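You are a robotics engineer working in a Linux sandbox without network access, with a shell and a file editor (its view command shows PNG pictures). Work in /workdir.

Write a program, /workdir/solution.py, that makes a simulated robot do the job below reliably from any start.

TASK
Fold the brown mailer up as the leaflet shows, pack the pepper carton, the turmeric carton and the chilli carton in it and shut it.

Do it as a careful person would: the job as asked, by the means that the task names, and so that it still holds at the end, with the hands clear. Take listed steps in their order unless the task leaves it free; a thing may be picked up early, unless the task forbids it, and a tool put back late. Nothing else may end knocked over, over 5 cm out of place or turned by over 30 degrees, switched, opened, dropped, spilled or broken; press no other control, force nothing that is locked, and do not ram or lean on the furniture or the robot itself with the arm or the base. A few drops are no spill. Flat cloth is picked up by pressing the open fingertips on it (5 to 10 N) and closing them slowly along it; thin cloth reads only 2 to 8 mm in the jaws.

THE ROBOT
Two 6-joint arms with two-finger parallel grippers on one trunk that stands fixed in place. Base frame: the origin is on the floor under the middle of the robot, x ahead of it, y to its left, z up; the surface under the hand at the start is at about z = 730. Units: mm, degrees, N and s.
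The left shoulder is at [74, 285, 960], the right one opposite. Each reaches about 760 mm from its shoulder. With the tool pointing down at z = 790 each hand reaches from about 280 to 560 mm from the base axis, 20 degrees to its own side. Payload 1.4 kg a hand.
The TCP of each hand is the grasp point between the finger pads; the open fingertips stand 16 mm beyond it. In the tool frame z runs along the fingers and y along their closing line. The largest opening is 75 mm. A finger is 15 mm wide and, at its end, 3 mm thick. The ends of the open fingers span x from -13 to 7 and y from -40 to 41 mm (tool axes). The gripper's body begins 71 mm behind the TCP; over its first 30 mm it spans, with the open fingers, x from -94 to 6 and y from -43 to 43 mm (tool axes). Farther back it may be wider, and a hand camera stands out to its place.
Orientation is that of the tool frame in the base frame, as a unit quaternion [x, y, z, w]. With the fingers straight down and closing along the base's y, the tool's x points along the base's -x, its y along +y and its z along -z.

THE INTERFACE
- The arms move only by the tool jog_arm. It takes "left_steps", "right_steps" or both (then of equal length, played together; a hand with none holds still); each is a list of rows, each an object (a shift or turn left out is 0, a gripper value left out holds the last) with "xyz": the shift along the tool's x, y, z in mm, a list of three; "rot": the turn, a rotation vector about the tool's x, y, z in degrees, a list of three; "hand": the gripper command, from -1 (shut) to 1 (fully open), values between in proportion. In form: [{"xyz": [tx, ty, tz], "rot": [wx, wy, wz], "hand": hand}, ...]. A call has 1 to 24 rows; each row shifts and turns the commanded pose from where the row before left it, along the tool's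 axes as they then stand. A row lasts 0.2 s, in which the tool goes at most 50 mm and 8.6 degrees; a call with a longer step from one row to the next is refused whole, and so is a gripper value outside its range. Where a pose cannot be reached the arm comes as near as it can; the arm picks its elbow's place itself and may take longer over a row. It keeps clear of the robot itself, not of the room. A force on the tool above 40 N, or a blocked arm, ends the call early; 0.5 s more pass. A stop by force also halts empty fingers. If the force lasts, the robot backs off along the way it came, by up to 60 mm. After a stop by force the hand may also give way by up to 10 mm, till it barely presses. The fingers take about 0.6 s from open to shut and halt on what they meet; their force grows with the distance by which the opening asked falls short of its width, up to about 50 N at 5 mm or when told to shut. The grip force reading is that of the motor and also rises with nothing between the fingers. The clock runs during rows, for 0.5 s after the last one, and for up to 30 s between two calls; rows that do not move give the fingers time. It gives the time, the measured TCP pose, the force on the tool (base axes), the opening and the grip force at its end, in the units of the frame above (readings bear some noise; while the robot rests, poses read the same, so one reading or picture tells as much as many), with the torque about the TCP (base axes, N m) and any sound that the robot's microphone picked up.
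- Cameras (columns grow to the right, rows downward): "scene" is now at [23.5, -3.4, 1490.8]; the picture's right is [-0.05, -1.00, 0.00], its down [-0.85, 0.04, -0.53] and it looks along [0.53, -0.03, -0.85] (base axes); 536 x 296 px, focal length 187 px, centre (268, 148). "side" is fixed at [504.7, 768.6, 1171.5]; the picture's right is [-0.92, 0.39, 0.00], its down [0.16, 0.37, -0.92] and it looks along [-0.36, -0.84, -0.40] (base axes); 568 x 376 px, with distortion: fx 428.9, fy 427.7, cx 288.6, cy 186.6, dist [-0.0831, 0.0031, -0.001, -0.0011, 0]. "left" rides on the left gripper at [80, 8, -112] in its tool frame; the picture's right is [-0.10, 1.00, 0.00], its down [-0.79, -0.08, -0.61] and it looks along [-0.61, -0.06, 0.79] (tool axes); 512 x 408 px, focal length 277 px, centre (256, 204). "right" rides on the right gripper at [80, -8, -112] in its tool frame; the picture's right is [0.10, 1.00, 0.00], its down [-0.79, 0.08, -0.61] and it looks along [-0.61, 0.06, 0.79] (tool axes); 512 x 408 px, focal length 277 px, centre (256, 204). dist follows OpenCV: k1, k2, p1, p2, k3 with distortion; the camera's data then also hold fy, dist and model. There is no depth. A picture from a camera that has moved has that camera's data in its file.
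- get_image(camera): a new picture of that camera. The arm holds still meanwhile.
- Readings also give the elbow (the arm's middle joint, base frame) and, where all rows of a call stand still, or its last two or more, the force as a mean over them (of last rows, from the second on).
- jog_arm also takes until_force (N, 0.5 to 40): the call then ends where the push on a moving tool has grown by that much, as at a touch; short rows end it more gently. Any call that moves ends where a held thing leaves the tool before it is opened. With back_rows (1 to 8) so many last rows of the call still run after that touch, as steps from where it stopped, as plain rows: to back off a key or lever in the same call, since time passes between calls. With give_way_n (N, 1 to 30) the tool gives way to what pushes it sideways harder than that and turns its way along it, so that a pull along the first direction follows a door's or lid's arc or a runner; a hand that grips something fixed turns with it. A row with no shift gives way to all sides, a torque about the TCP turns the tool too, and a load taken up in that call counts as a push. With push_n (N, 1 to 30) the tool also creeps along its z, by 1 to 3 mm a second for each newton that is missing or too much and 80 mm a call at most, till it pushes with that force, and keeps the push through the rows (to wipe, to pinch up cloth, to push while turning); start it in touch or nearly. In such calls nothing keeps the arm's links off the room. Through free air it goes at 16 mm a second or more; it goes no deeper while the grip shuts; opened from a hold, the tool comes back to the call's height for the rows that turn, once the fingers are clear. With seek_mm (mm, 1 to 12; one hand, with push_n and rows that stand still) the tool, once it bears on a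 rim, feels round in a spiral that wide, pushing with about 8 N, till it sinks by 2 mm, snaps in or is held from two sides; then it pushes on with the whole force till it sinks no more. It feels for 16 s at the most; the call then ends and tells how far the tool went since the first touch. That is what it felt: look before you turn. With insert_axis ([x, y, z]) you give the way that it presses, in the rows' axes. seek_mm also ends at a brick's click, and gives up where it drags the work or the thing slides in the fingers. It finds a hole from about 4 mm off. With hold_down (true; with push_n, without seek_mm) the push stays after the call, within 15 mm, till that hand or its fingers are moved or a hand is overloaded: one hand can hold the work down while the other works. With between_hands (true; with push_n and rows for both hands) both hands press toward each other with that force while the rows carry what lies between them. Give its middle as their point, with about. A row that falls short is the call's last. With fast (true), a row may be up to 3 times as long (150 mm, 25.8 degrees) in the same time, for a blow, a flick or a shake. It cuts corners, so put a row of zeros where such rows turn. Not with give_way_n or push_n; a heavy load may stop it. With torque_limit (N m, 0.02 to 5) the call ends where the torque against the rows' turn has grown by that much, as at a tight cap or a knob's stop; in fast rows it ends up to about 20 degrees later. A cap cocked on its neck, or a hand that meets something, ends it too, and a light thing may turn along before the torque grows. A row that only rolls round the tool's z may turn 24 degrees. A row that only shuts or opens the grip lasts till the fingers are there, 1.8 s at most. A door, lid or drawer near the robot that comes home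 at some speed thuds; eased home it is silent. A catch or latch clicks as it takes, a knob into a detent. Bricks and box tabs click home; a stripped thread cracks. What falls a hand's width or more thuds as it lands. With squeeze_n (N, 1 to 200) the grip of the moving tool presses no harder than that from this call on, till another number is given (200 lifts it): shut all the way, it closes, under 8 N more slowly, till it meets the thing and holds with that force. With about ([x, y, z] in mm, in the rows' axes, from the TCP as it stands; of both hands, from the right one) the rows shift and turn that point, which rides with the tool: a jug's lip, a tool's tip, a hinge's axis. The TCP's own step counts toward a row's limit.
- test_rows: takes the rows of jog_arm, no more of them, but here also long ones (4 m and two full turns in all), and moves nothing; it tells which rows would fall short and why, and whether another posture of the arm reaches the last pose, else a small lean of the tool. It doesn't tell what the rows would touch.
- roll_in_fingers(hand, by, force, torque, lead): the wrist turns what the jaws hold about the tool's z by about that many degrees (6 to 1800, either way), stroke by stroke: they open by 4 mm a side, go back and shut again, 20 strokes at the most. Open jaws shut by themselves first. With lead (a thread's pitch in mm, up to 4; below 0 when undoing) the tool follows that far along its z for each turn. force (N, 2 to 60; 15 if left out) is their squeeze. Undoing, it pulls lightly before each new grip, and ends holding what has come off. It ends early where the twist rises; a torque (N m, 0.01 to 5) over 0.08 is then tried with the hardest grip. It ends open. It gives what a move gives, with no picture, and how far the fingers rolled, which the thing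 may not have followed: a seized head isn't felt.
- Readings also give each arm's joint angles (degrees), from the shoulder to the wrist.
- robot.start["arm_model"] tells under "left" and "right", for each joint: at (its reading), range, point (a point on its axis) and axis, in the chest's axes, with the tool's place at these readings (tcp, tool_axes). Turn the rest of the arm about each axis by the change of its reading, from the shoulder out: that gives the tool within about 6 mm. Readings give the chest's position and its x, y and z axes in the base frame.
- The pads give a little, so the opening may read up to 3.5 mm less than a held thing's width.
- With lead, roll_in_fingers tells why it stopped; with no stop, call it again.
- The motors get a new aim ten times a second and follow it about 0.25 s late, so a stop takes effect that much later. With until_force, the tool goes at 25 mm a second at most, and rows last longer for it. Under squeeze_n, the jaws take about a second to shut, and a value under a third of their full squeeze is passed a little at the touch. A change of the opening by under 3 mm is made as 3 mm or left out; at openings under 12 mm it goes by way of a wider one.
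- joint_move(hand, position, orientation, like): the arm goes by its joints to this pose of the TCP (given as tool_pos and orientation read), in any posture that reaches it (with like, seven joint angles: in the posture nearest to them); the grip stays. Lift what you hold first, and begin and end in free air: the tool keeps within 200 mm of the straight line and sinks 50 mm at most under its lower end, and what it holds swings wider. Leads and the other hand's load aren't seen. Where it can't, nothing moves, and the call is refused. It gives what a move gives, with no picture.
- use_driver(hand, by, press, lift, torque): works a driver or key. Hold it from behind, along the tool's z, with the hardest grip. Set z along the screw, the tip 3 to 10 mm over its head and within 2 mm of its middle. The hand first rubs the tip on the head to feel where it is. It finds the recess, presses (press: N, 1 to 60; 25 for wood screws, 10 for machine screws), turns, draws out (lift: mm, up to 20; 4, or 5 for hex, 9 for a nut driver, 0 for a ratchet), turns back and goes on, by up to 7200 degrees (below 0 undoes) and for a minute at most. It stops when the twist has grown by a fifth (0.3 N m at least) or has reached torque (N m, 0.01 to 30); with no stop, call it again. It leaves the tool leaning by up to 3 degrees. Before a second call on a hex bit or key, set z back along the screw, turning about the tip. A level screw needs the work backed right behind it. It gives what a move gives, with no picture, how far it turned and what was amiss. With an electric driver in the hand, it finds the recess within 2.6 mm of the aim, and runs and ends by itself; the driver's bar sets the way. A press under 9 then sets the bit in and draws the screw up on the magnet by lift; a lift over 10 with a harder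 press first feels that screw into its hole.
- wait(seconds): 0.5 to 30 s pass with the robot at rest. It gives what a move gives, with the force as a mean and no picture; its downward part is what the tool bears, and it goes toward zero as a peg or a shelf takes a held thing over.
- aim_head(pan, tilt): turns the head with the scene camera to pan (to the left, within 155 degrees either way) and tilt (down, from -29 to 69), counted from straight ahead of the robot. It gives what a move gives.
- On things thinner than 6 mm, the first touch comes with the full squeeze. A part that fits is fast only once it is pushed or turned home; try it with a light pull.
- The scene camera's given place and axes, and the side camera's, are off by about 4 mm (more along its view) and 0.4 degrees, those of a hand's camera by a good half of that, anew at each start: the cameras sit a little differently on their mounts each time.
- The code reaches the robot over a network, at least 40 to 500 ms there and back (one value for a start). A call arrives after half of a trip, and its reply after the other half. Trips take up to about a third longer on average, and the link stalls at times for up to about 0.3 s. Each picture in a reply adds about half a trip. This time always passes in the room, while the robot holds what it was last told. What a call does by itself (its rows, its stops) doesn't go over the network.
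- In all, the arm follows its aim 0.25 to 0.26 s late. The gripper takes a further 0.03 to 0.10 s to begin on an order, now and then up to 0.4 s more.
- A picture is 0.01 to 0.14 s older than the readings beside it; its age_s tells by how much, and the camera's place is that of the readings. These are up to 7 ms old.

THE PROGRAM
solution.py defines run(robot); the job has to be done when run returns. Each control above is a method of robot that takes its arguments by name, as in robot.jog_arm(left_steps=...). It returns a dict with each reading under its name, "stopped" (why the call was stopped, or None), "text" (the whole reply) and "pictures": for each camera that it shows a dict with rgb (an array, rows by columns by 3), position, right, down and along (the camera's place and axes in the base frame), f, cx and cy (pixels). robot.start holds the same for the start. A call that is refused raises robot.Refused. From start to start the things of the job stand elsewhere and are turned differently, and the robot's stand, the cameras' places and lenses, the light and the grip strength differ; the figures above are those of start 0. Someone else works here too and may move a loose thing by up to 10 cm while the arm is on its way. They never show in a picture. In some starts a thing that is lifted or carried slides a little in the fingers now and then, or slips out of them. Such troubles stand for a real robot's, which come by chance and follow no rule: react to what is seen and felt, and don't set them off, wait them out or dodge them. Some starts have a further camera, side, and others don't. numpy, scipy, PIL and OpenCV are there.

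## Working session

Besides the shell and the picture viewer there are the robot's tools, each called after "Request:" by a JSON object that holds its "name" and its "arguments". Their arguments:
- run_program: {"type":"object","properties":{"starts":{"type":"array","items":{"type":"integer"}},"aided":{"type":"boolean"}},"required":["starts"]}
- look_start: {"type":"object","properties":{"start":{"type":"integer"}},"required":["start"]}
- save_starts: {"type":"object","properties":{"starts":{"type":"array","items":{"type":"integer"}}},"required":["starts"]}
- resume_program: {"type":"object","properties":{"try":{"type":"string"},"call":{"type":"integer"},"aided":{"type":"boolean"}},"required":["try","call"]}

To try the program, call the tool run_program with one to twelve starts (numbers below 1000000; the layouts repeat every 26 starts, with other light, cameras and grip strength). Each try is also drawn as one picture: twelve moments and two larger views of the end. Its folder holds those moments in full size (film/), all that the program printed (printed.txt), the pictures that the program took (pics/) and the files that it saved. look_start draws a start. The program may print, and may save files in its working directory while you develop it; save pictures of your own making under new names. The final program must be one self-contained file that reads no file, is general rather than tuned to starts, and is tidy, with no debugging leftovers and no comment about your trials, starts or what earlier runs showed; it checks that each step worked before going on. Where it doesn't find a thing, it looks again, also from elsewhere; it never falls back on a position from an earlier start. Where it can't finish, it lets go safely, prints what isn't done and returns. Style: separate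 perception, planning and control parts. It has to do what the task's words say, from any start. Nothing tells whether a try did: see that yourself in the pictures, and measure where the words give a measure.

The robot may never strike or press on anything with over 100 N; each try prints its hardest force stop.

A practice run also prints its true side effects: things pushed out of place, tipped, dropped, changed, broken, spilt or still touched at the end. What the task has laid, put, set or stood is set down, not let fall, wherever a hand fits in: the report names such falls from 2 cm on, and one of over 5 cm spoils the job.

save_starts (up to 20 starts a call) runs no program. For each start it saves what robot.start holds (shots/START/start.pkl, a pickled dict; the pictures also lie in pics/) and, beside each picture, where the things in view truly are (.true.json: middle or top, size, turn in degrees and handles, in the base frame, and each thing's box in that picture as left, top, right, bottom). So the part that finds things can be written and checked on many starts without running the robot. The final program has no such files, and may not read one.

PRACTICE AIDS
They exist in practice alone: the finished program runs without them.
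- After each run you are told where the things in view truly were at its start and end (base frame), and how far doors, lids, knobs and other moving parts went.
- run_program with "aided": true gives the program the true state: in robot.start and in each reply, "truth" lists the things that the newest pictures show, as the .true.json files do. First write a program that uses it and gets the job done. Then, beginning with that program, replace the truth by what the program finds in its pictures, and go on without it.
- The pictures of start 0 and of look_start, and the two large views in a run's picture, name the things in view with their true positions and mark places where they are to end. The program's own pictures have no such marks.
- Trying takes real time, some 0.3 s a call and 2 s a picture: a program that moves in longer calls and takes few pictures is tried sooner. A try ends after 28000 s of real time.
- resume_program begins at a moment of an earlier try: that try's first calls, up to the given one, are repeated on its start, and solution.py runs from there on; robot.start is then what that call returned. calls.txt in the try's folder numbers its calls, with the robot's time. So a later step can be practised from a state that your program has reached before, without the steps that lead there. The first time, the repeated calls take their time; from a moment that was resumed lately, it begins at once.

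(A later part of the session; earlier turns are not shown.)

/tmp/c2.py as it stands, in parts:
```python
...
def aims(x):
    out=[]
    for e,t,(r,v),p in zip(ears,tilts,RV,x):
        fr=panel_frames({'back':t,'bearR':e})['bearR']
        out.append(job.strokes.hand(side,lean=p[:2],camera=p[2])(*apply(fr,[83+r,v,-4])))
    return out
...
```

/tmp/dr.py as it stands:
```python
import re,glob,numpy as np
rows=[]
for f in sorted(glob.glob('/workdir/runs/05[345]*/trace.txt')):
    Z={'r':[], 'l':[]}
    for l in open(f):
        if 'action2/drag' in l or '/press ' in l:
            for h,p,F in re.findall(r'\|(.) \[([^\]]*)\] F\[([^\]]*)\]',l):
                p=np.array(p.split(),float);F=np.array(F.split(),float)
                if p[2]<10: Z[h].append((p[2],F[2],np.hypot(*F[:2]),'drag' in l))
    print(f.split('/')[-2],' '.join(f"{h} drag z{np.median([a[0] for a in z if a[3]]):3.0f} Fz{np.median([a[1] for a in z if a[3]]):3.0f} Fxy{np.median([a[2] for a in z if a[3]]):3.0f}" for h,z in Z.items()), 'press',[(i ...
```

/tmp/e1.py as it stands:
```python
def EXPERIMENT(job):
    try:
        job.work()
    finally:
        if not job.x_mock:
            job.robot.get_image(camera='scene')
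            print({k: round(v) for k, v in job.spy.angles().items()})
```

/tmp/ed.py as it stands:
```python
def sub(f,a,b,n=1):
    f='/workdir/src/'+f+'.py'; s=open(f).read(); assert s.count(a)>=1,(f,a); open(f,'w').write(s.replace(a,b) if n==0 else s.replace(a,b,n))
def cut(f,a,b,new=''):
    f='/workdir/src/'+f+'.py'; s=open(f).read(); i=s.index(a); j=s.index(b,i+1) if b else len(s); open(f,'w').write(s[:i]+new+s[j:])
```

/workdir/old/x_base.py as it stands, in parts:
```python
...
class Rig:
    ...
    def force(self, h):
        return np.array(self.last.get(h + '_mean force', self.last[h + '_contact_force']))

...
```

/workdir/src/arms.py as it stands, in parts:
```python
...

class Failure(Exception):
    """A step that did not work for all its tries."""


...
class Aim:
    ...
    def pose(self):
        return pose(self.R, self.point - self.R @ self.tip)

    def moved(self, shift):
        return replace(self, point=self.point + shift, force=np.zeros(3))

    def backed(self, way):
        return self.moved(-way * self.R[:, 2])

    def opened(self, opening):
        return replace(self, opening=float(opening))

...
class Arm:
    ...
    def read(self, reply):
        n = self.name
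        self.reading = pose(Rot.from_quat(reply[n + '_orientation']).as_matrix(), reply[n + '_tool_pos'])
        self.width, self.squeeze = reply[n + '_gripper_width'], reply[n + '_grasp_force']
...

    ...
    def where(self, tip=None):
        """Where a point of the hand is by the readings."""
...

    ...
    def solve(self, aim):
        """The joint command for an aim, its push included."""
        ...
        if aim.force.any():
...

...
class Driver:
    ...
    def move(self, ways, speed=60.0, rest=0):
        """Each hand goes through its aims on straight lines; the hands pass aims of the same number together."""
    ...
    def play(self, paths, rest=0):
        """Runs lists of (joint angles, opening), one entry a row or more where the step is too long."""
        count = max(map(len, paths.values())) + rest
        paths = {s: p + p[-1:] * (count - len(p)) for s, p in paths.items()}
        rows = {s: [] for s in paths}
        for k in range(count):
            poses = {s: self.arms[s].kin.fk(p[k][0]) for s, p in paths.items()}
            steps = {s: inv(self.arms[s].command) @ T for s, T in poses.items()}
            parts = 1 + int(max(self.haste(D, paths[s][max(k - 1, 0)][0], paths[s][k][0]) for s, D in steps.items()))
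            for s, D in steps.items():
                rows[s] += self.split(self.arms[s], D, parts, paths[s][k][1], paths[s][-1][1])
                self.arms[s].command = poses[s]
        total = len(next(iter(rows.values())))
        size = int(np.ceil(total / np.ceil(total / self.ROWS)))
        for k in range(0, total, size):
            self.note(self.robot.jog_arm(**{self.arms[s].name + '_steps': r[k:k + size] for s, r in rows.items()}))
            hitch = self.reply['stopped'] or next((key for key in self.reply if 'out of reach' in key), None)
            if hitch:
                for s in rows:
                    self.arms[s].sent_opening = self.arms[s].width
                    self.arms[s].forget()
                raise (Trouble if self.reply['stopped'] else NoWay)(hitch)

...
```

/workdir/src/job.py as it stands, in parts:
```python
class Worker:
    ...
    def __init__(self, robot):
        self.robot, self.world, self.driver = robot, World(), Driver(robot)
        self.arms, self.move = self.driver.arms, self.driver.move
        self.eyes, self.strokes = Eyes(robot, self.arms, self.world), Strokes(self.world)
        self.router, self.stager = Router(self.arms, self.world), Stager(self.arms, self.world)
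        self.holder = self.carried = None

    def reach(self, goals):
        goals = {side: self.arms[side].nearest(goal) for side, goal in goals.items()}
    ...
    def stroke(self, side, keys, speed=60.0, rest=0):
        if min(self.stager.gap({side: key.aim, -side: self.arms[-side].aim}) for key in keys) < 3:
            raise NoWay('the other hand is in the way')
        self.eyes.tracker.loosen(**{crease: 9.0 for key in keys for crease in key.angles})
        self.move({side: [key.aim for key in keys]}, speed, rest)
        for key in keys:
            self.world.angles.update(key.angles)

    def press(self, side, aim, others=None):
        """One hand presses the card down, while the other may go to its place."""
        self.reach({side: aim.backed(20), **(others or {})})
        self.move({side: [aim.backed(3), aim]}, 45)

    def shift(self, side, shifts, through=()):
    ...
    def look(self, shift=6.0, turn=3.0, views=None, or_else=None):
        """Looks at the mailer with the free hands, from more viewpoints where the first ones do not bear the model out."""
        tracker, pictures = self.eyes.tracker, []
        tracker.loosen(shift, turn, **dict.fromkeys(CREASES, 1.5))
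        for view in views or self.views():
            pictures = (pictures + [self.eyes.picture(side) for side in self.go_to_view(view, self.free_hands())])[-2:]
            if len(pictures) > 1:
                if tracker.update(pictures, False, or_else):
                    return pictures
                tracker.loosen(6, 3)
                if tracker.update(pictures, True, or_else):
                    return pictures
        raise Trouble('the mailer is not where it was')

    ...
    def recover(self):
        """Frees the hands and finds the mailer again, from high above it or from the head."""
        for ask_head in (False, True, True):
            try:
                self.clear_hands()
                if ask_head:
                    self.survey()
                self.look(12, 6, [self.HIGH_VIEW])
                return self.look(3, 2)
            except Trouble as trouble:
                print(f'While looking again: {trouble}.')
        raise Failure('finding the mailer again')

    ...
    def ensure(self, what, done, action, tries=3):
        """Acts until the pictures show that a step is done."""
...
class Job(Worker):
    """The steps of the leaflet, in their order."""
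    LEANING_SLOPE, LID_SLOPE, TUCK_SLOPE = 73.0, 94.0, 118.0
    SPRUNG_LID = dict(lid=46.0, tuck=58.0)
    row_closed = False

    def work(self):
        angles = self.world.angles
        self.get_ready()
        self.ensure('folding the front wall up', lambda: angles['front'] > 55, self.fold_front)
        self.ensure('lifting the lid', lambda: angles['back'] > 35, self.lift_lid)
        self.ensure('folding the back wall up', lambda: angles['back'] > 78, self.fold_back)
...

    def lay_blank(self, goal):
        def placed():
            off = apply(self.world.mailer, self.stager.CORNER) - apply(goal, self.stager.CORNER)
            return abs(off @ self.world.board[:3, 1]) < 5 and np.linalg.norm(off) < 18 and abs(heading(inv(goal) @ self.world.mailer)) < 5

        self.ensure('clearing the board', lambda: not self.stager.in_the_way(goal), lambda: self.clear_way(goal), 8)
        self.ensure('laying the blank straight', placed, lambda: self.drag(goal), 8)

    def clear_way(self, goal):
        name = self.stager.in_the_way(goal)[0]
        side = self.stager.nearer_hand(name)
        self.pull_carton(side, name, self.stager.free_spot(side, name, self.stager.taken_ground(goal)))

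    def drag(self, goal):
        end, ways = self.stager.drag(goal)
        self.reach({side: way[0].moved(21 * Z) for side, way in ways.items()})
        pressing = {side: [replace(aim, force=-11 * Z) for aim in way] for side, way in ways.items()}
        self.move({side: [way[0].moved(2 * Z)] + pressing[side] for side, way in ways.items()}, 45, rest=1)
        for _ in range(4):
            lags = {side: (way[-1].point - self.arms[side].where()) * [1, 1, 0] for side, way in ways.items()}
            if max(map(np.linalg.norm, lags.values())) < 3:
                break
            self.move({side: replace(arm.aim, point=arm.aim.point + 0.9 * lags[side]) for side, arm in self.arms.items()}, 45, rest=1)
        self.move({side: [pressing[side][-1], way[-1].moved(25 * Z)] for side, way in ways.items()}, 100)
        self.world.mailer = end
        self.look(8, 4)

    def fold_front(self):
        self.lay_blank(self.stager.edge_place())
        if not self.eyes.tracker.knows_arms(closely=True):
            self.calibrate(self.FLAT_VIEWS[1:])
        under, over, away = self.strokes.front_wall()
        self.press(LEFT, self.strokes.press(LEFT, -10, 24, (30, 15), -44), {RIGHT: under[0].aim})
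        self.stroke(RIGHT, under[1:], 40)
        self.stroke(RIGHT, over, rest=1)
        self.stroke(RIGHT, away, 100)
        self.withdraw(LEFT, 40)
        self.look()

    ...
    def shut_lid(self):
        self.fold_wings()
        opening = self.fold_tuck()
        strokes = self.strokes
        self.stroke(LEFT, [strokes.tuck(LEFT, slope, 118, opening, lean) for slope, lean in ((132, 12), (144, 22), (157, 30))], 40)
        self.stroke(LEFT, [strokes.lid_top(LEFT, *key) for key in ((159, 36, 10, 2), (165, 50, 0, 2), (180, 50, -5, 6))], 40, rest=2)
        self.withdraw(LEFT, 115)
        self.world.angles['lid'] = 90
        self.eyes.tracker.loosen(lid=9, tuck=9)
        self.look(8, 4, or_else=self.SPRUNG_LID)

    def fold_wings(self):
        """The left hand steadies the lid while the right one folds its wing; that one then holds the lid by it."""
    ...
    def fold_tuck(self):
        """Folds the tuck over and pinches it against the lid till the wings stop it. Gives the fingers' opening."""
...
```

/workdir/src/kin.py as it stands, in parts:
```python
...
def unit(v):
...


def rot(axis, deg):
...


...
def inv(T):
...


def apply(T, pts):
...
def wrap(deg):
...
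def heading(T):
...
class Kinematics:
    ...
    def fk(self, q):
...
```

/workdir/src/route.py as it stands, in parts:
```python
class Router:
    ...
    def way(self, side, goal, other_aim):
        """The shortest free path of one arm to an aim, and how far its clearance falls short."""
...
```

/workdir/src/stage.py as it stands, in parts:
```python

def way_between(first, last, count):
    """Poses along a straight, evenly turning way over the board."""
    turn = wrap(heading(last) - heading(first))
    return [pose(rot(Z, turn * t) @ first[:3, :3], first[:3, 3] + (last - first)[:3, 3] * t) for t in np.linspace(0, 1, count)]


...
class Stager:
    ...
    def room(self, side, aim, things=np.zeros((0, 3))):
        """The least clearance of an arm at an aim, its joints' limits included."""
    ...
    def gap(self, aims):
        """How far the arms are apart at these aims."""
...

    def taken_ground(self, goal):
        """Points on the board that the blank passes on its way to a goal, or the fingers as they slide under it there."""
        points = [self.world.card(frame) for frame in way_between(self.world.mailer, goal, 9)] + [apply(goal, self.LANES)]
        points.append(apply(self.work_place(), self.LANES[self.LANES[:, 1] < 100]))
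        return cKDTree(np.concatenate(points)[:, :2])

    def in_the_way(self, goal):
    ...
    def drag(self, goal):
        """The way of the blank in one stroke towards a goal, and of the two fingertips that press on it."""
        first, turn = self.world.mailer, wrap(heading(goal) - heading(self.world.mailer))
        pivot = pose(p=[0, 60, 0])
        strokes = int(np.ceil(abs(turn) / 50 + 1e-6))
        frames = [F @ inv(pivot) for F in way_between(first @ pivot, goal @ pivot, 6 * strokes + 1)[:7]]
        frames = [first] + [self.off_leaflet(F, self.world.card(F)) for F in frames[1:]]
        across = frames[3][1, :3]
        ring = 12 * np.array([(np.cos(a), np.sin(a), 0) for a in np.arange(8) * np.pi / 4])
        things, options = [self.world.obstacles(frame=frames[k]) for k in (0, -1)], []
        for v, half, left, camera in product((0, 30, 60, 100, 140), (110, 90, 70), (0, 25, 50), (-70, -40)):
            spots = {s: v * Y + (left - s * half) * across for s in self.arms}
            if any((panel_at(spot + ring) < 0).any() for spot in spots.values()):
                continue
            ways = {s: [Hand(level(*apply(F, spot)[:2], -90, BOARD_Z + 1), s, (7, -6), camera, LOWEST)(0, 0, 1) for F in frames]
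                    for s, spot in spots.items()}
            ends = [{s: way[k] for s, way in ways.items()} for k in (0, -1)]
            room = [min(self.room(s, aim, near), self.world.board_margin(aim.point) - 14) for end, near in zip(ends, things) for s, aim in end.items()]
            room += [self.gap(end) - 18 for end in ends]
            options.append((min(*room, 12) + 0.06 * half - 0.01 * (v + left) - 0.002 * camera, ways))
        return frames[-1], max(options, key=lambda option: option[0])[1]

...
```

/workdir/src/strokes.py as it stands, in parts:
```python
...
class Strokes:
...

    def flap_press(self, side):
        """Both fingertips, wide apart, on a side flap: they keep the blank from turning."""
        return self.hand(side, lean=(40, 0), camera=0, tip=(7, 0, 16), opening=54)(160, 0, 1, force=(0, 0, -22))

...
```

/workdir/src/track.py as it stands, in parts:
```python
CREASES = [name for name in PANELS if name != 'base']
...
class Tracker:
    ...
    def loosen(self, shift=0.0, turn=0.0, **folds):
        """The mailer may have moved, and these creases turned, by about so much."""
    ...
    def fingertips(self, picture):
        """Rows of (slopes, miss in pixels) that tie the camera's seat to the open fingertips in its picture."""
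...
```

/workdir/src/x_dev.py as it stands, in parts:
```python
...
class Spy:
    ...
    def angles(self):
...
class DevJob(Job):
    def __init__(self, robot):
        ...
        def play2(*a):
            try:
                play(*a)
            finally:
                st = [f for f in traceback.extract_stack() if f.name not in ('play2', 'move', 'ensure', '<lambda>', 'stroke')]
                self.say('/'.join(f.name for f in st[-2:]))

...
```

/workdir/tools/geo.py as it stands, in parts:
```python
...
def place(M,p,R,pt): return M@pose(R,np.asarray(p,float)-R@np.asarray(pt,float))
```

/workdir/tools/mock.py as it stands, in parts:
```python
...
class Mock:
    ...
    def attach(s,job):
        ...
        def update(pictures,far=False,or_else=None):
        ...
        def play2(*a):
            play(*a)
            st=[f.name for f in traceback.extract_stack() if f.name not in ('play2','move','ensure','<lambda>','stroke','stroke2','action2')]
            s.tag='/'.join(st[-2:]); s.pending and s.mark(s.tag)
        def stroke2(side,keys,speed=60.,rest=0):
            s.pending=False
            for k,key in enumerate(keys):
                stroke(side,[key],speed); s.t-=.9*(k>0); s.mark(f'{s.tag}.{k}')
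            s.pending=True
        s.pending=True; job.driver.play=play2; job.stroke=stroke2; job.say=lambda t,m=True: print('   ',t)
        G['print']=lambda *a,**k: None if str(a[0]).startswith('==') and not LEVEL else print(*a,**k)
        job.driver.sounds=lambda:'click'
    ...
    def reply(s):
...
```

```bash
cd /workdir; grep -v "go_to_view" runs/055_start26/trace.txt | cut -c1-220 | sed -n 18,62p; python3 /tmp/dr.py | tail -14
```

```text
#17 28s clear_way/pull_carton M237,-30,-90 |l [357  93   7] F[-0 -2  2] w28
#18 30s clear_way/pull_carton M237,-30,-90 |l [357  92  64] F[ 0  2 -2] w60
#19 30s cartons pepper ~1 at[360. 333.] d[-9.4  2.9 -0.5]
#19 30s == laying the blank straight
#20 34s drag/reach M237,-30,-90
#21 38s action2/drag M246,3,-117 |r [121  75  -0] F[1 6 6] w0 |l [ 97 115  -1] F[ 3 -6  9] w0
#22 40s action2/drag M259,11,-127 |r [123  57  -0] F[2 4 8] w0 |l [ 82 141  -1] F[ 4 -6 11] w0
#23 42s action2/drag M259,11,-127 |r [123  55  25] F[-0  0 -1] w0 |l [ 81 141  24] F[ 1 -2  0] w0
#26 44s look7 rl 0.84 0.1s dM[-0.2 -6.5  0.2]
#26 44s == laying the blank straight
#27 47s drag/reach M259,11,-127
#28 49s drag/reach M259,11,-127
#29 53s action2/drag M274,37,-150 |r [ 86 102  -0] F[-3  4 10] w0 |l [111  10  -0] F[-2 -7 10] w0
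#30 55s action2/drag M279,41,-157 |r [93 85  0] F[-2  4  6] w0 |l [117  26  -1] F[-2 -6 10] w0
#31 56s action2/drag M282,41,-159 |r [95 84  0] F[-4  2  7] w0 |l [119  32  -1] F[-2 -7 10] w0
#32 57s action2/drag M283,41,-160 |r [95 84  0] F[-4  1  8] w0 |l [119  36  -1] F[-3 -8  9] w0
#33 59s action2/drag M283,41,-160 |r [97 87 24] F[-0 -0 -3] w0 |l [119  35  23] F[-1  0 -2] w0
#36 61s look8 rl 0.84 0.1s dM[ 2.2 -6.2  0.8]
#36 61s == laying the blank straight
#37 64s drag/reach M283,41,-160
#38 69s action2/drag M298,50,-175 |r [ 58 144  -0] F[-5  2  6] w0 |l [ 39 -53  -1] F[-5 -4 12] w0
#39 70s action2/drag M307,46,178 |r [ 71 132   2] F[-4  0  5] w0 |l [ 57 -34  -0] F[-6 -5 12] w0
#39 70s TROUBLE right hand out of reach, approached as far as the arm can
#40 72s withdraw/shift M307,46,178 |r [ 96 136  48] F[-1  0 -2] w0
#41 74s withdraw/shift M311,45,177 |l [ 75 -19  43] F[ 1  2 -3] w0
#42 76s clear_hands/shift M311,45,177 |r [101 180 200] F[ 1 -1 -2] w0
#43 78s clear_hands/shift M311,45,177 |l [ 82 -76 197] F[ 1  1 -2] w0
#46 80s look9 rl 0.70 0.2s dM[ 3.1 -5.   1.4]
#49 83s look10 rl 0.85 0.1s dM[ 5.8 -4.1  0.4]
#49 83s == laying the blank straight
#50 86s drag/reach M311,45,177
#51 91s action2/drag M326,46,167 |r [  7 134  -3] F[-6 -0 13] w0 |l [ 20 -69  -2] F[-9 -0 16] w0
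#52 93s action2/drag M341,44,156 outerL=6 |r [ 22 130  -2] F[-7 -3 10] w0 |l [ 69 -67  -2] F[-8 -1  9] w0
#53 94s action2/drag M341,44,156 |r [ 23 131  -2] F[-6 -3  8] w0 |l [ 70 -67  -2] F[-1  3 13] w0
#54 96s action2/drag M341,44,156 |r [ 23 132  -2] F[-5 -4  7] w0 |l [ 69 -67  -2] F[-0  2 11] w0
#55 97s action2/drag M341,44,156 |r [ 23 134  -2] F[-5 -5  8] w0 |l [ 67 -67  -3] F[ 2  3 10] w0
#56 98s action2/drag M335,41,156 outerL=3 |r [ 36 144  20] F[-1 -0 -1] w0 |l [ 75 -62  24] F[ 2  1 -2] w0
#59 100s look11 rl 0.81 0.1s dM[ 4.2 -1.9 -0.1]
#59 100s == laying the blank straight
#60 103s drag/reach M335,41,156 topL=2
#61 109s action2/drag M338,41,154 innerL=2 |r [-52 104  -5] F[-3 -1 24] w0 |l [  50 -110   -2] F[-2  0  1] w0
#62 110s action2/drag M338,41,154 |r [-52 104  -5] F[-4 -2 23] w0 |l [  36 -110   -3] F[4 0 2] w0
#63 112s action2/drag M338,41,154 bearL=2 |r [-52 104  -5] F[-5 -4 20] w0 |l [  28 -109   -3] F[ 4 -0  2] w0
#64 113s action2/drag M337,41,154 |r [-54 105  -5] F[-3 -5 19] w0 |l [  23 -109   -4] F[5 0 3] w0
#65 114s action2/drag M337,41,154 |r [-54 105  -4] F[-4 -5 16] w0 |l [  23 -110   -3] F[4 0 2] w0
054_start97 r drag z -1 Fz 11 Fxy  5 l drag z -2 Fz 10 Fxy  6 press [(-4, 16), (-3, 16), (-3, 27)]
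054_start99 r drag z -2 Fz  9 Fxy  6 l drag z  0 Fz  8 Fxy  6 press [(-4, 12), (-4, 15), (-3, 25)]
055_start106 r drag z -3 Fz  6 Fxy  5 l drag z -2 Fz  7 Fxy  5 press [(-4, 14), (-4, 15), (-3, 23)]
055_start108 r drag z -1 Fz 12 Fxy  5 l drag z -6 Fz  1 Fxy  3 press []
055_start110 r drag z -3 Fz  8 Fxy  5 l drag z -1 Fz  7 Fxy  5 press [(-3, 14), (-3, 13), (-2, 23)]
055_start113 r drag z -3 Fz 10 Fxy  5 l drag z -1 Fz  8 Fxy  5 press [(-4, 15), (-4, 15), (-3, 23)]
055_start116 r drag z -2 Fz  8 Fxy  6 l drag z  0 Fz 10 Fxy  6 press [(-3, 16), (-4, 16), (-3, 25)]
055_start118 r drag z -2 Fz  7 Fxy  5 l drag z -2 Fz 10 Fxy  4 press [(-4, 16), (-4, 17), (-3, 27)]
055_start122 r drag z -2 Fz  7 Fxy  4 l drag z -2 Fz  6 Fxy  4 press [(-6, 13), (-5, 14), (-3, 26)]
055_start124 r drag z -2 Fz  8 Fxy  6 l drag z -1 Fz  8 Fxy  6 press [(-3, 16), (-4, 14), (-3, 25)]
055_start126 r drag z -2 Fz  8 Fxy  5 l drag z -1 Fz  8 Fxy  6 press [(-3, 16), (-4, 16), (-3, 25)]
055_start26 r drag z -5 Fz 20 Fxy  4 l drag z -2 Fz  4 Fxy  4 press []
055_start52 r drag z  0 Fz 12 Fxy  7 l drag z -1 Fz  8 Fxy  5 press []
055_start75 r drag z -3 Fz  6 Fxy  5 l drag z -2 Fz  7 Fxy  5 press [(-5, 15), (-4, 16), (-3, 21)]
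```

```bash
cd /workdir; cat src/kin.py src/blank.py src/solid.py src/route.py
```

```text
from collections import namedtuple
from contextlib import suppress
from copy import copy
from dataclasses import dataclass, field, replace
from functools import partial
from itertools import product

import cv2
import numpy as np
from scipy.spatial import cKDTree
from scipy.spatial.transform import Rotation as Rot


def unit(v):
    v = np.asarray(v, float)
    return v / np.linalg.norm(v)


def rot(axis, deg):
    return cv2.Rodrigues(unit(axis) * np.radians(deg))[0]


def rotvec(R):
    return Rot.from_matrix(R).as_rotvec(degrees=True)


def from_rotvec(w):
    return cv2.Rodrigues(np.radians(np.asarray(w, float)))[0]


def pose(R=np.eye(3), p=(0, 0, 0)):
    T = np.eye(4)
    T[:3, :3] = R
    T[:3, 3] = p
    return T


def inv(T):
    return pose(T[:3, :3].T, -T[:3, :3].T @ T[:3, 3])


def apply(T, pts):
    return np.asarray(pts, float) @ T[:3, :3].T + T[:3, 3]


def turn_about(point, axis, deg):
    R = rot(axis, deg)
    return pose(R, np.asarray(point, float) - R @ point)


def nudge(point, change):
    """The displacement that turns about a point by a rotation vector and then shifts."""
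    R = from_rotvec(change[:3])
    return pose(R, point - R @ point + change[3:])


def wrap(deg):
    return (deg + 180.0) % 360.0 - 180.0


def level(x, y, yaw, z):
    return pose(rot(Z, yaw), [x, y, z])


def heading(T):
    return np.degrees(np.arctan2(T[1, 0], T[0, 0]))


def climb(score, start, steps, rounds=3):
    """Pattern search for the highest score."""
    best, steps = np.array(start, float), np.array(steps, float)
    value = score(best)
    for _ in range(rounds):
        better = True
        while better:
            better = False
            for move in np.concatenate([np.diag(steps), -np.diag(steps)]):
                if (trial := score(best + move)) > value + 0.05:
                    best, value, better = best + move, trial, True
        steps /= 2
    return best, value


X, Y, Z = np.eye(3)


class Kinematics:
    """Forward and inverse kinematics of one arm, from the robot's own arm model."""
    USED = [0, 1, 3, 4, 5, 6]

    def __init__(self, model, chest):
        pick = lambda key: np.array(model[key], float)[self.USED]
        self.at, self.limits = pick('at'), pick('range')
        self.points = pick('point') + chest
        self.axes = np.array([unit(a) for a in pick('axis')])
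        U, _, Vt = np.linalg.svd(np.array(model['tool_axes']).T)
        self.home = pose(U @ Vt, np.array(model['tcp']) + chest)
        p, a = self.points, self.axes
        self.base = p[0]
        self.sign = np.sign(a[0][2])
        out = np.cross(a[1], Z)
        flat = lambda q: np.array([(q - self.base) @ out, q[2]])
        wrist = p[4] + a[4] * ((p[5] - p[4]) @ a[4])
        self.wrist = apply(inv(self.home), wrist)
        self.shoulder = flat(p[1])
        links = np.diff([flat(p[1]), flat(p[2]), flat(p[3]), flat(wrist)], axis=0)
        self.lengths = np.linalg.norm(links, axis=1)
        self.zero = np.zeros(6)
        self.zero = self.at - self.ik(self.home)

    def frames(self, q):
        """The displacement of each link from the model's posture."""
        T, out = np.eye(4), []
        for point, axis, angle in zip(self.points, self.axes, np.asarray(q) - self.at):
            T = T @ turn_about(point, axis, angle)
            out.append(T)
        return out

    def fk(self, q):
        return self.frames(q)[-1] @ self.home

    def ik(self, T):
        """Elbow-up joint angles for a tool pose. Where it is too far, the elbow is overstretched."""
        R = T[:3, :3]
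        w = R @ self.wrist + T[:3, 3] - self.base
        heading = np.arctan2(w[1], w[0])
        out = np.array([np.cos(heading), np.sin(heading), 0.0])
        side = np.array([-out[1], out[0], 0.0])
        z = R[:, 2]
        pitch = np.arctan2(z @ out, z[2]) % (2 * np.pi)
        a, b, c = self.lengths
        d = np.array([w @ out - c * np.sin(pitch), w[2] + self.base[2] - c * np.cos(pitch)]) - self.shoulder
        n = np.clip(np.hypot(*d), abs(a - b) + 1, a + b - 1e-6)
        upper = np.arctan2(d[0], d[1]) - np.arccos((a * a + n * n - b * b) / (2 * a * n))
        elbow = np.pi - np.arccos((a * a + b * b - n * n) / (2 * a * b)) - (np.hypot(*d) - n) / 100
        swing = np.arcsin(np.clip(z @ side, -1, 1))
        straight = out * np.cos(pitch) - Z * np.sin(pitch)
        roll = np.arctan2(np.cross(straight, R[:, 0]) @ z, straight @ R[:, 0])
        q = np.degrees([self.sign * heading, upper, elbow, pitch - upper - elbow, -self.sign * swing, self.sign * roll])
        return q + self.zero

    def torques(self, q, point, force):
        """Joint torques (N m) that push with this force at this point."""
        return np.array([(T[:3, :3] @ a) @ np.cross(point - apply(T, p), force) / 1000
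                         for T, p, a in zip(self.frames(q), self.points, self.axes)])

    def margin(self, q):
        """Degrees left to the nearest joint limit."""
        room = np.minimum(q - self.limits[:, 0], self.limits[:, 1] - q)
        room[2] -= 20.0
        return float(room.min())


def mirrored(points):
    return [(-u, v) for u, v in points]


def symmetric(half):
    return half + mirrored(half[::-1])


def make_panels():
    """The blank, flat: name -> (parent, hinge point, hinge axis, outline). u points right, v to the lid."""
    notch = [(10.5, -98), (9.1, -92.8), (5.2, -88.9), (0.01, -87.5)]
    tuck = [(75, 188), (75, 216), (72.3, 226), (65, 233.3), (55, 236)]
    panels = {
        'base': (None, (0, 0), X, symmetric([(85.5, -46), (85.5, 46)])),
        'front': ('base', (0, -46), -X, symmetric([(83, -46), (83, -98)] + notch)),
        'back': ('base', (0, 46), X, symmetric([(83, 46), (83, 98)])),
        'lid': ('back', (0, 98), X, symmetric([(77, 98), (77, 188)])),
        'tuck': ('lid', (0, 188), X, symmetric(tuck))}
    ear = [(83, 48.5), (121, 48.5), (125, 52), (125, 80), (96, 96), (83, 96.5)]
    wing = [(77, 101), (85, 102.5), (95, 107), (105, 116), (114, 127), (121, 138), (121, 168), (77, 183)]
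    inner = [(143, -43), (192.5, -40.5), (192.5, -9), (194.5, -8), (194.5, 8), (192.5, 9), (192.5, 40.5), (143, 43)]
    for side, s in (('R', 1), ('L', -1)):
        for name, parent, u, outline in (
                ('fear', 'front', 83, [(u, -v) for u, v in ear]), ('bear', 'back', 83, ear), ('wing', 'lid', 77, wing),
                ('outer', 'base', 85.5, [(85.5, -47), (138, -47), (138, 47), (85.5, 47)]),
                ('top', 'outer' + side, 138, [(138, -43.5), (143, -43.5), (143, 43.5), (138, 43.5)]),
                ('inner', 'top' + side, 143, inner)):
            panels[name + side] = (parent, (s * u, 0), -s * Y, outline if s > 0 else mirrored(outline))
    return {n: (p, np.array([*h, 0.0]), a, np.array([[*q, 0.0] for q in o])) for n, (p, h, a, o) in panels.items()}


PANELS = make_panels()


def panel_frames(angles):
    """Where each panel's flat outline goes in the mailer's frame at these fold angles."""
    frames = {}
    for name, (parent, hinge, axis, _) in PANELS.items():
        frames[name] = np.eye(4) if parent is None else frames[parent] @ turn_about(hinge, axis, angles.get(name, 0.0))
    return frames


def make_labels():
    image = np.full((1000, 1000), -1, np.int16)
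    for k, (_, _, _, outline) in enumerate(PANELS.values()):
        cv2.fillPoly(image, [np.int32((outline[:, :2] + 250) * 32)], k, shift=4)
    return image


LABELS = make_labels()


def panel_at(points):
    """The number of the panel at these points of the flat blank, or -1."""
    cells = np.clip(np.rint((points[..., :2] + 250) * 2), 0, 999).astype(int)
    return LABELS[cells[..., 1], cells[..., 0]]


def block(x, y, z, radius=0.0):
    """A box with rounded edges: (frame, half sizes of its core, radius)."""
    lo, hi = np.sort(np.array([x, y, z], float), axis=1).T
    return pose(np.eye(3), (lo + hi) / 2), (hi - lo) / 2 - radius, radius


def capsule(a, b, radius):
    a, b = np.asarray(a, float), np.asarray(b, float)
    z = unit(b - a)
    x = unit(np.cross(z, [0.3, 0.5, 0.8]))
    return pose(np.column_stack([x, np.cross(z, x), z]), (a + b) / 2), np.array([0, 0, np.linalg.norm(b - a) / 2]), radius


class Solids:
    """A set of rounded boxes."""

    def __init__(self, frames, halves, radii):
        self.frames, self.halves, self.radii = np.array(frames), np.array(halves), np.array(radii)
        grids = []
        for half, radius in zip(self.halves, self.radii):
            ticks = [np.linspace(-h, h, 1 + int(np.ceil(2 * h / max(25.0, radius)))) for h in half]
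            grids.append(np.stack(np.meshgrid(*ticks), -1).reshape(-1, 3))
        self.owner = np.repeat(np.arange(len(grids)), [len(g) for g in grids])
        self.grid = np.concatenate(grids)

    def placed(self, frames):
        other = copy(self)
        other.frames = frames
        return other

    def distances(self, points):
        """The distance of each point from each solid, below zero inside it."""
        local = (points[None] - self.frames[:, None, :3, 3]) @ self.frames[:, :3, :3]
        out = np.abs(local) - self.halves[:, None]
        return np.linalg.norm(np.maximum(out, 0), axis=2) + np.minimum(out.max(2), 0) - self.radii[:, None]

    def beads(self):
        """Points on the cores, with the radius around each."""
        frames = self.frames[self.owner]
        return np.einsum('nij,nj->ni', frames[:, :3, :3], self.grid) + frames[:, :3, 3], self.radii[self.owner]


class ArmShape:
    """The room that an arm takes up, with what it carries."""
    FINGER = [(16, 2, -9, 4), (2, -12, -16, 6), (-12, -24, -28, 11), (-24, -36, -44, 16), (-36, -51, -70, 23), (-51, -66, -80, 23)]

    def __init__(self, kin, side, load=()):
        self.kin = kin
        camera = np.array([80, -8 * side, -112])
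        hand = [block((-94, 6), (-43, 43), (-101, -66), 4), capsule((-44, 0, -115), (-44, 0, -175), 30),
                block(*np.column_stack([camera - 13, camera + 13]), 5), capsule((-20, 0, -125), camera, 5)]
        p, a = kin.points, kin.axes
        wrist = apply(kin.home, kin.wrist)
        out = unit(p[4] - wrist)
        fingers = [block((back, 7), (0, s * thick), (z0, z1)) for z0, z1, back, thick in self.FINGER for s in (-1, 1)]
        parts = [(5, kin.home @ T, half, radius) for T, half, radius in [*fingers, *hand, *load]] + [
            (3, *capsule(wrist + 45 * out, wrist + 70 * out, 30)), (3, *capsule(p[3], wrist + 55 * out, 22)),
            (2, *capsule(p[3] - 15 * a[3], p[3] + 15 * a[3], 32)), (2, *capsule(p[2], p[3], 33))]
        self.links = [part[0] for part in parts]
        self.shut = Solids(*list(zip(*parts))[1:])
        self.spread = np.zeros_like(self.shut.frames)
        self.spread[:len(fingers), :3, 3] = np.outer([-0.5, 0.5] * len(self.FINGER), kin.home[:3, 1])

    def solids(self, q, opening, mount):
        links = mount @ np.array(self.kin.frames(q))
        return self.shut.placed(links[self.links] @ (self.shut.frames + opening * self.spread))


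TRUNK = Solids(*zip(block((-200, 162), (-430, 430), (783, 860)), *(capsule((60, y, 860), (60, y, 985), 66) for y in (-300, 300))))


class Router:
    """Finds ways through free air, past the things on the board and the other arm."""
    ROOM = 14.0

    def __init__(self, arms, world):
        self.arms, self.world = arms, world

    def clearance(self, solids, things, other):
        """How far an arm is from the board and the things on it, and from the rest of the robot."""
        points, radii = solids.beads()
        room = min((self.world.headroom(points) - radii).min(), solids.distances(things).min(initial=99))
        return np.array([room, min((part.distances(points) - radii).min() for part in (TRUNK, other)) - 6])

    def steps(self, arm, stations):
        """Joint angles and openings along straight lines in joint space, a row apart."""
        path = []
        for (q0, w0), (q1, w1) in zip(stations, stations[1:]):
            poses = [arm.kin.fk(q0 + (q1 - q0) * t) for t in np.linspace(0, 1, 5)]
            D = [inv(a) @ b for a, b in zip(poses, poses[1:])]
            rows = max(max(np.linalg.norm(d[:3, 3]) / 36, np.linalg.norm(rotvec(d[:3, :3])) / 8.0) for d in D) * 4
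            rows = max(1, int(np.ceil(max(rows, np.abs(q1 - q0).max() / 12, abs(w1 - w0) / 25))))
            path += [(q0 + (q1 - q0) * t, w0 + (w1 - w0) * t) for t in np.arange(1, rows + 1) / rows]
        return path

    @staticmethod
    def straightened(arm, first, last):
        """Aims on the straight line between two others, turned as the joints would turn them on their way."""
        q0, q1 = arm.solve(first), arm.solve(last)
        return [replace(first.towards(last, t), R=arm.pose_at(q0 + (q1 - q0) * t)[:3, :3]) for t in (0.25, 0.5, 0.75)]

    def candidates(self, arm, goal):
        """Paths over and round things, each with its cost. A load goes straight, so that it stays over the board."""
        start = arm.aim.moved(np.zeros(3))
        for height, aside in product((0, 45, 80, 125, 175, 210, 240), (0, 70, 150)):
            vias = []
            for aim in (start, goal):
                lift = max(0.0, BOARD_Z + height - aim.point[2])
                over = aim.moved(lift * Z + np.clip(260 - aim.point[0], 0, lift) * X)
                vias.append([over, over.moved(-arm.side * aside * Y)][:2 if aside else 1])
            far = arm.loaded and np.linalg.norm(goal.point - start.point) > 80
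            between = self.straightened(arm, vias[0][-1], vias[1][-1]) if far else []
            stations = [(arm.solve(a), a.opening) for a in [start] + vias[0] + between + vias[1][::-1] + [goal]]
            stations = stations[:1] + [s for s in stations[1:-1] if arm.kin.margin(s[0]) > 1] + stations[-1:]
            stations = [s for k, s in enumerate(stations) if k == 0 or np.abs(s[0] - stations[k - 1][0]).max() > 0.01 or s[1] != stations[k - 1][1]]
            path = self.steps(arm, stations) or stations
            yield len(path) + arm.loaded * (height + 4 * aside), path

    def way(self, side, goal, other_aim):
        """The shortest free path of one arm to an aim, and how far its clearance falls short."""
        arm, mate = self.arms[side], self.arms[-side]
        if arm.margin(goal) < 0:
            raise NoWay(f'the {arm.name} hand does not reach {goal.point.round()}')
        things, other = self.world.obstacles(), mate.solids(mate.solve(other_aim), other_aim.opening)
        gap = lambda q, w: self.clearance(arm.solids(q, w), things, other)
        first = (arm.solve(arm.aim.moved(np.zeros(3))), arm.aim.opening)
        last = (arm.solve(goal), goal.opening)
        ends = [(first[0], gap(*first)), (last[0], np.maximum(gap(*last), [-99, 8]))]
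        needed = lambda q: np.minimum(self.ROOM, np.minimum(*[g - 1 + 0.5 * np.abs(q - end).max() for end, g in ends]))
        best = None
        for _, path in sorted(self.candidates(arm, goal), key=lambda candidate: candidate[0]):
            short = 0.0
            for (q0, w0), (q1, w1) in zip([first] + path, path):
                short = max([short] + [max(needed(q) - gap(q, max(w0, w1))) for q in ((q0 + q1) / 2, q1)])
                if best and short >= best[1]:
                    break
            if best is None or short < best[1]:
                best = (path, short)
            if short <= 0:
                break
        return best

    def together(self, paths):
        """Whether both arms keep apart when they run their paths at once."""
        at = lambda s, k: self.arms[s].solids(*paths[s][min(k, len(paths[s]) - 1)])
        gaps = []
        for k in range(max(map(len, paths.values()))):
            points, radii = at(LEFT, k).beads()
            gaps.append((at(RIGHT, k).distances(points) - radii).min())
        return min(gaps) > min(30.0, gaps[0] - 1, gaps[-1] - 1)

    def plan(self, goals):
        """A list of moves, each with the paths of one arm or both."""
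        if len(goals) == 1:
            (side, goal), = goals.items()
            options = [{side: self.way(side, goal, self.arms[-side].aim)}]
        else:
            options = []
            for s in goals:
                options.append({s: self.way(s, goals[s], self.arms[-s].aim), -s: self.way(-s, goals[-s], goals[s])})
                if max(short for _, short in options[-1].values()) <= 0:
                    break
        worst = lambda option: max(short for _, short in option.values())
        option = min(options, key=worst)
        if worst(option) > self.ROOM - 4:
            raise NoWay(f'no free way ({worst(option):.0f} mm short)')
        paths = {s: path for s, (path, _) in option.items()}
        return [paths] if len(paths) == 2 and self.together(paths) else [{s: p} for s, p in paths.items()]
```

```bash
cd /workdir/tools && cat > /tmp/p1.py <<'EOF'
from ed import *
sub('arms', '''class Failure(Exception):''', '''class Slip(Trouble):
    """A move that ended because something left the fingers."""


class Failure(Exception):''')
sub('arms', "raise (Trouble if self.reply['stopped'] else NoWay)(hitch)",
    "raise (Slip if 'left the tool' in hitch else Trouble if self.reply['stopped'] else NoWay)(hitch)")
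sub('job', '''        self.move({side: [key.aim for key in keys]}, speed, rest)
        for key in keys:
            self.world.angles.update(key.angles)

    def press(self, side, aim, others=None):
        """One hand presses the card down, while the other may go to its place."""
        self.reach({side: aim.backed(20), **(others or {})})
        self.move({side: [aim.backed(3), aim]}, 45)
''', '''        aims = [key.aim for key in keys]
        try:
            self.move({side: aims}, speed, rest)
        except Slip:
            if side == self.holder:
                raise
            passed = np.argmin([np.linalg.norm(self.arms[side].where(aim.tip) - aim.point) for aim in aims])
            self.move({side: aims[passed:]}, speed, rest)
        for key in keys:
            self.world.angles.update(key.angles)

    def bear_down(self, ways):
        """Moves fingertips that press on the card, and sets one deeper or higher if its push is far from the wanted one."""
        self.move(ways, 45, rest=1)
        for _ in range(4):
            lacks = {arm: 1 + arm.force[2] / arm.aim.force[2] for arm in map(self.arms.get, ways)}
            if aims := {arm.side: arm.aim.sunk(np.clip(4 * lack, -2, 3)) for arm, lack in lacks.items() if abs(lack) > 0.6}:
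                self.move(aims, 45, rest=1)

    def press(self, side, aim, others=None):
        """One hand presses the card down, while the other may go to its place."""
        self.reach({side: aim.backed(20), **(others or {})})
        self.bear_down({side: [aim.backed(3), aim]})
''')
sub('arms', '''    def opened(self, opening):''', '''    def sunk(self, depth):
        return replace(self, point=self.point - depth * Z)

    def pushing(self, force):
        return replace(self, force=self.force + force)

    def opened(self, opening):''')
cut('job', '    def lay_blank(self, goal):', '    def clear_way(self, goal):', '''    def lay_blank(self, goal):
        misses = [np.inf]

        def placed():
            """On its place, or near it and no nearer for the last drag."""
            misses.append(self.stager.miss(goal))
            return misses[-1] < 1 or 0.8 * misses[-2] < misses[-1] < 1.8

        self.ensure('clearing the board', lambda: not self.stager.in_the_way(goal), lambda: self.clear_way(goal), 8)
        self.ensure('laying the blank straight', placed, lambda: self.drag(goal), 12)

''')
cut('job', '    def drag(self, goal):', '    def fold_front(self):', '''    def drag(self, goal):
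        """Slides the blank under two fingertips. The soft arms trail behind, so they push ahead until they have arrived."""
        end, ways = self.stager.drag(goal)
        self.reach({side: way[0].moved(21 * Z) for side, way in ways.items()})
        self.bear_down({side: [way[0].moved(2 * Z), way[0].pushing(-11 * Z)] for side, way in ways.items()})
        self.bear_down({side: self.strokes.slide(ways[side], arm.aim, 0.5 * arm.force[2]) for side, arm in self.arms.items()})
        for _ in range(6):
            lags = {side: (way[-1].point - self.arms[side].where()) * [1, 1, 0] for side, way in ways.items()}
            if max(map(np.linalg.norm, lags.values())) < 3:
                break
            self.bear_down({side: self.arms[side].aim.pushing(lag / np.linalg.norm(lag) ** 0.5 * 0.7) for side, lag in lags.items()})
        self.move({side: [replace(arm.aim, force=-11 * Z), ways[side][-1].moved(25 * Z)] for side, arm in self.arms.items()}, 100)
        self.world.mailer = end
        self.look(8, 4)

''')
sub('strokes', '''    def flap_press(self, side):''', '''    @staticmethod
    def slide(way, pressing, friction):
        """A fingertip goes along a way, as deep and as hard as it presses at its start, and pushes against the friction."""
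        depth = way[0].point[2] - pressing.point[2]
        return [b.sunk(depth).pushing(pressing.force + friction * unit(b.point - a.point + 1e-6 * Z)) for a, b in zip(way, way[1:])]

    def flap_press(self, side):''')
sub('stage', '''    turn = wrap(heading(last) - heading(first))
    return [pose(rot(Z, turn * t)''', '''    turn = turn_between(first, last)
    return [pose(rot(Z, turn * t)''')
sub('stage', '''def way_between(first, last, count):''', '''def turn_between(first, last):
    """The shorter turn from one pose to another; half a turn goes by way of heading zero."""
    turn = wrap(heading(last) - heading(first))
    return turn if abs(turn) < 165 else heading(last) - heading(first)


def way_between(first, last, count):''')
sub('stage', "first, turn = self.world.mailer, wrap(heading(goal) - heading(self.world.mailer))", "first, turn = self.world.mailer, turn_between(self.world.mailer, goal)")
sub('stage', '''            room += [self.gap(end) - 18 for end in ends]
''', '''            room += [self.gap(end) - 18 for end in ends]
            room += [self.room(s, way[-1].moved(25 * unit(way[-1].point - way[-2].point + 1e-6 * Z))) for s, way in ways.items()]
''')
sub('stage', '''    def taken_ground(self, goal):''', '''    def miss(self, goal):
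        """How far the blank lies from a place, where 1 is as far as it may."""
        off = apply(self.world.mailer, self.CORNER) - apply(goal, self.CORNER)
        return max(abs(off @ self.world.board[:3, 1]) / 5, np.linalg.norm(off) / 18, abs(heading(inv(goal) @ self.world.mailer)) / 5)

    def taken_ground(self, goal):''')
sub('job', '''        self.holder = self.carried = None

    def reach''', '''        self.holder = self.carried = self.other_folds = None

    def reach''')
sub('job', '''        tracker.loosen(shift, turn, **dict.fromkeys(CREASES, 1.5))
''', '''        tracker.loosen(shift, turn, **{name: 9 if name in (or_else or {}) else 1.5 for name in CREASES})
''')
sub('job', '''                self.look(12, 6, [self.HIGH_VIEW])
''', '''                self.look(12, 6, [self.HIGH_VIEW], self.other_folds)
''')
sub('job', '''    SPRUNG_LID = dict(lid=46.0, tuck=58.0)''', '''    SPRUNG_LID = dict(lid=46.0, tuck=58.0, wingL=92.0, wingR=100.0)''')
sub('job', '''        self.fold_wings()
        opening = self.fold_tuck()
''', '''        self.fold_wings()
        self.other_folds = self.SPRUNG_LID
        opening = self.fold_tuck()
''')
sub('job', '''        self.eyes.tracker.loosen(lid=9, tuck=9)
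        self.look(8, 4, or_else=self.SPRUNG_LID)''', '''        self.look(8, 4, or_else=self.SPRUNG_LID)''')
EOF
python3 /tmp/p1.py; cat ed.py; cd ..; grep -n "lay_blank" -A12 src/job.py | head -50
```

```text
def sub(f,a,b,n=1):
    f='/workdir/src/'+f+'.py'; s=open(f).read(); assert s.count(a)>=1,(f,a); open(f,'w').write(s.replace(a,b) if n==0 else s.replace(a,b,n))
def cut(f,a,b,new=''):
    f='/workdir/src/'+f+'.py'; s=open(f).read(); i=s.index(a); j=s.index(b,i+1) if b else len(s); open(f,'w').write(s[:i]+new+s[j:])
211:    def lay_blank(self, goal):
212-        misses = [np.inf]
213-
214-        def placed():
215-            """On its place, or near it and no nearer for the last drag."""
216-            misses.append(self.stager.miss(goal))
217-            return misses[-1] < 1 or 0.8 * misses[-2] < misses[-1] < 1.8
218-
219-        self.ensure('clearing the board', lambda: not self.stager.in_the_way(goal), lambda: self.clear_way(goal), 8)
220-        self.ensure('laying the blank straight', placed, lambda: self.drag(goal), 12)
221-
222-    def clear_way(self, goal):
223-        name = self.stager.in_the_way(goal)[0]
--
243:        self.lay_blank(self.stager.edge_place())
244-        if not self.eyes.tracker.knows_arms(closely=True):
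245-            self.calibrate(self.FLAT_VIEWS[1:])
246-        under, over, away = self.strokes.front_wall()
247-        self.press(LEFT, self.strokes.press(LEFT, -10, 24, (30, 15), -44), {RIGHT: under[0].aim})
248-        self.stroke(RIGHT, under[1:], 40)
249-        self.stroke(RIGHT, over, rest=1)
250-        self.stroke(RIGHT, away, 100)
251-        self.withdraw(LEFT, 40)
252-        self.look()
253-
254-    def pinch_wall(self, side, u, lean):
255-        """Takes the front wall between the fingers, follows its edge up and draws the mailer to its work place."""
--
307:            self.lay_blank(self.stager.work_place())
308-        self.pinch_wall(LEFT, 40, 15)
309-        self.look(8, 4)
310-        strokes, grip, wing = self.strokes, self.arms[LEFT].aim, max(self.world.angles['wingR'], 10)
311-        beside = [strokes.under_lid(*point).aim for point in ((142, 150, 22), (138, 150, 7), (100 if wing < 20 else 68, 150, 6))]
312-        self.reach({RIGHT: beside[0]})
313-        self.move({LEFT: [strokes.tipped(grip, LEFT, 10)] * 2, RIGHT: beside[1:]})
314-        self.move({LEFT: [grip, grip.opened(30), grip.opened(30).moved(44 * Z)]})
315-        self.holder = None
316-        self.press(LEFT, strokes.press(LEFT, 66, -8, (40, -6), -140))
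317-        self.world.angles.update(front=74, back=5, lid=1, wingR=wing)
318-        self.eyes.tracker.loosen(5, 2, back=2, lid=2, wingR=2.9)
319-        self.eyes.tracker.update([self.eyes.picture(RIGHT)])
```

```bash
cd /workdir/tools && python3 - <<'EOF'
from ed import *
sub('job', "self.bear_down({side: self.arms[side].aim.pushing(lag / np.linalg.norm(lag) ** 0.5 * 0.7) for side, lag in lags.items()})",
 "self.bear_down({side: self.arms[side].aim.pushing(0.7 * lag / (np.linalg.norm(lag) + 0.1) ** 0.5) for side, lag in lags.items()})")
s=open('mock.py').read()
s=s.replace("        s.pending=True; job.driver.play=play2;","""        move=job.move
        def move2(ways,*a,**k):
            move(ways,*a,**k)
            for side in ways:
                arm=job.arms[side]; arm.force=-arm.aim.force*[1,1,arm.aim.force[2]<-10]
                if any(f.name=='drag' for f in traceback.extract_stack()): arm.reading=arm.kin.fk(arm.solve(arm.aim.moved(np.zeros(3))))
        job.move=move2
        s.pending=True; job.driver.play=play2;""").replace("'stroke','stroke2','action2')","'stroke','stroke2','action2','move2','bear_down')")
open('mock.py','w').write(s)
s=open('../src/x_dev.py').read()
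s=s.replace("('play2', 'move', 'ensure', '<lambda>', 'stroke')","('play2', 'move', 'ensure', '<lambda>', 'stroke', 'bear_down')")
open('../src/x_dev.py','w').write(s)
EOF
cd ..; EXP=/tmp/e1.py tools/mk.sh dev; (START=0 python3 tools/mock.py > /tmp/m0.txt 2>&1 &  START=4 python3 tools/mock.py > /tmp/m1.txt 2>&1; wait); cat /tmp/m0.txt /tmp/m1.txt | cut -c1-170
```

```text
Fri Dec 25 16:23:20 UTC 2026
######## start 0
 131s work/fold_front.0    !!rfloor=-3
 228s press/reach       !!lm=2j3
 230s lift_lid/press    !!lm=2j3 lplat=6
 240s withdraw/shift    !!lm=2j3
 244s go_to_view/reach    !!lm=4j3
 250s pinch_wall/reach    !!lplat=7
 335s fold_ears/fold_ear.1    !!lm=2j3
 339s go_to_view/reach    !!lm=1j3
 383s fold_ears/fold_ear.1    !!rm=2j3
 386s go_to_view/reach    !!rm=1j3
 615s work/close_row    !!arms=17j5
 617s work/close_row    !!rplat=9 lplat=9
 658s fold_wing/reach    !!lm=2j6
 688s fold_tuck/release_lid    !!rm=1j3
ALL DONE 704.000000000008
cpu 35
######## start 4
 200s fold_ears/fold_ear.1    !!lm=4j3
 203s go_to_view/reach    !!lm=2j3
 247s fold_ears/fold_ear.1    !!rm=4j3
 251s go_to_view/reach    !!rm=2j3
ALL DONE 548.3999999999909
cpu 22
```

```bash
cd /workdir; cp -r src old/src_056; for d in runs/05[345]_*; do n=${d##*start}; echo -n "$((n%26)):${d:5:3}:$(grep -c 'ALL DONE' $d/printed.txt) "; done | tr ' ' '\n' | sort -n | tr '\n' ' '
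```

```text
0:055:0 0:055:0 1:054:1 2:053:1 2:055:1 3:054:1 4:054:0 4:055:0 5:053:1 6:053:1 6:055:1 7:053:1 8:053:1 9:054:1 9:055:1 10:053:1 11:054:1 12:054:1 12:055:1 13:053:0 14:053:1 14:055:1 15:054:1 16:054:1 17:054:1 18:053:1 18:055:1 19:054:0 20:053:1 20:055:1 21:054:1 22:053:1 22:055:1 23:055:1 24:053:0 25:054:1 
```

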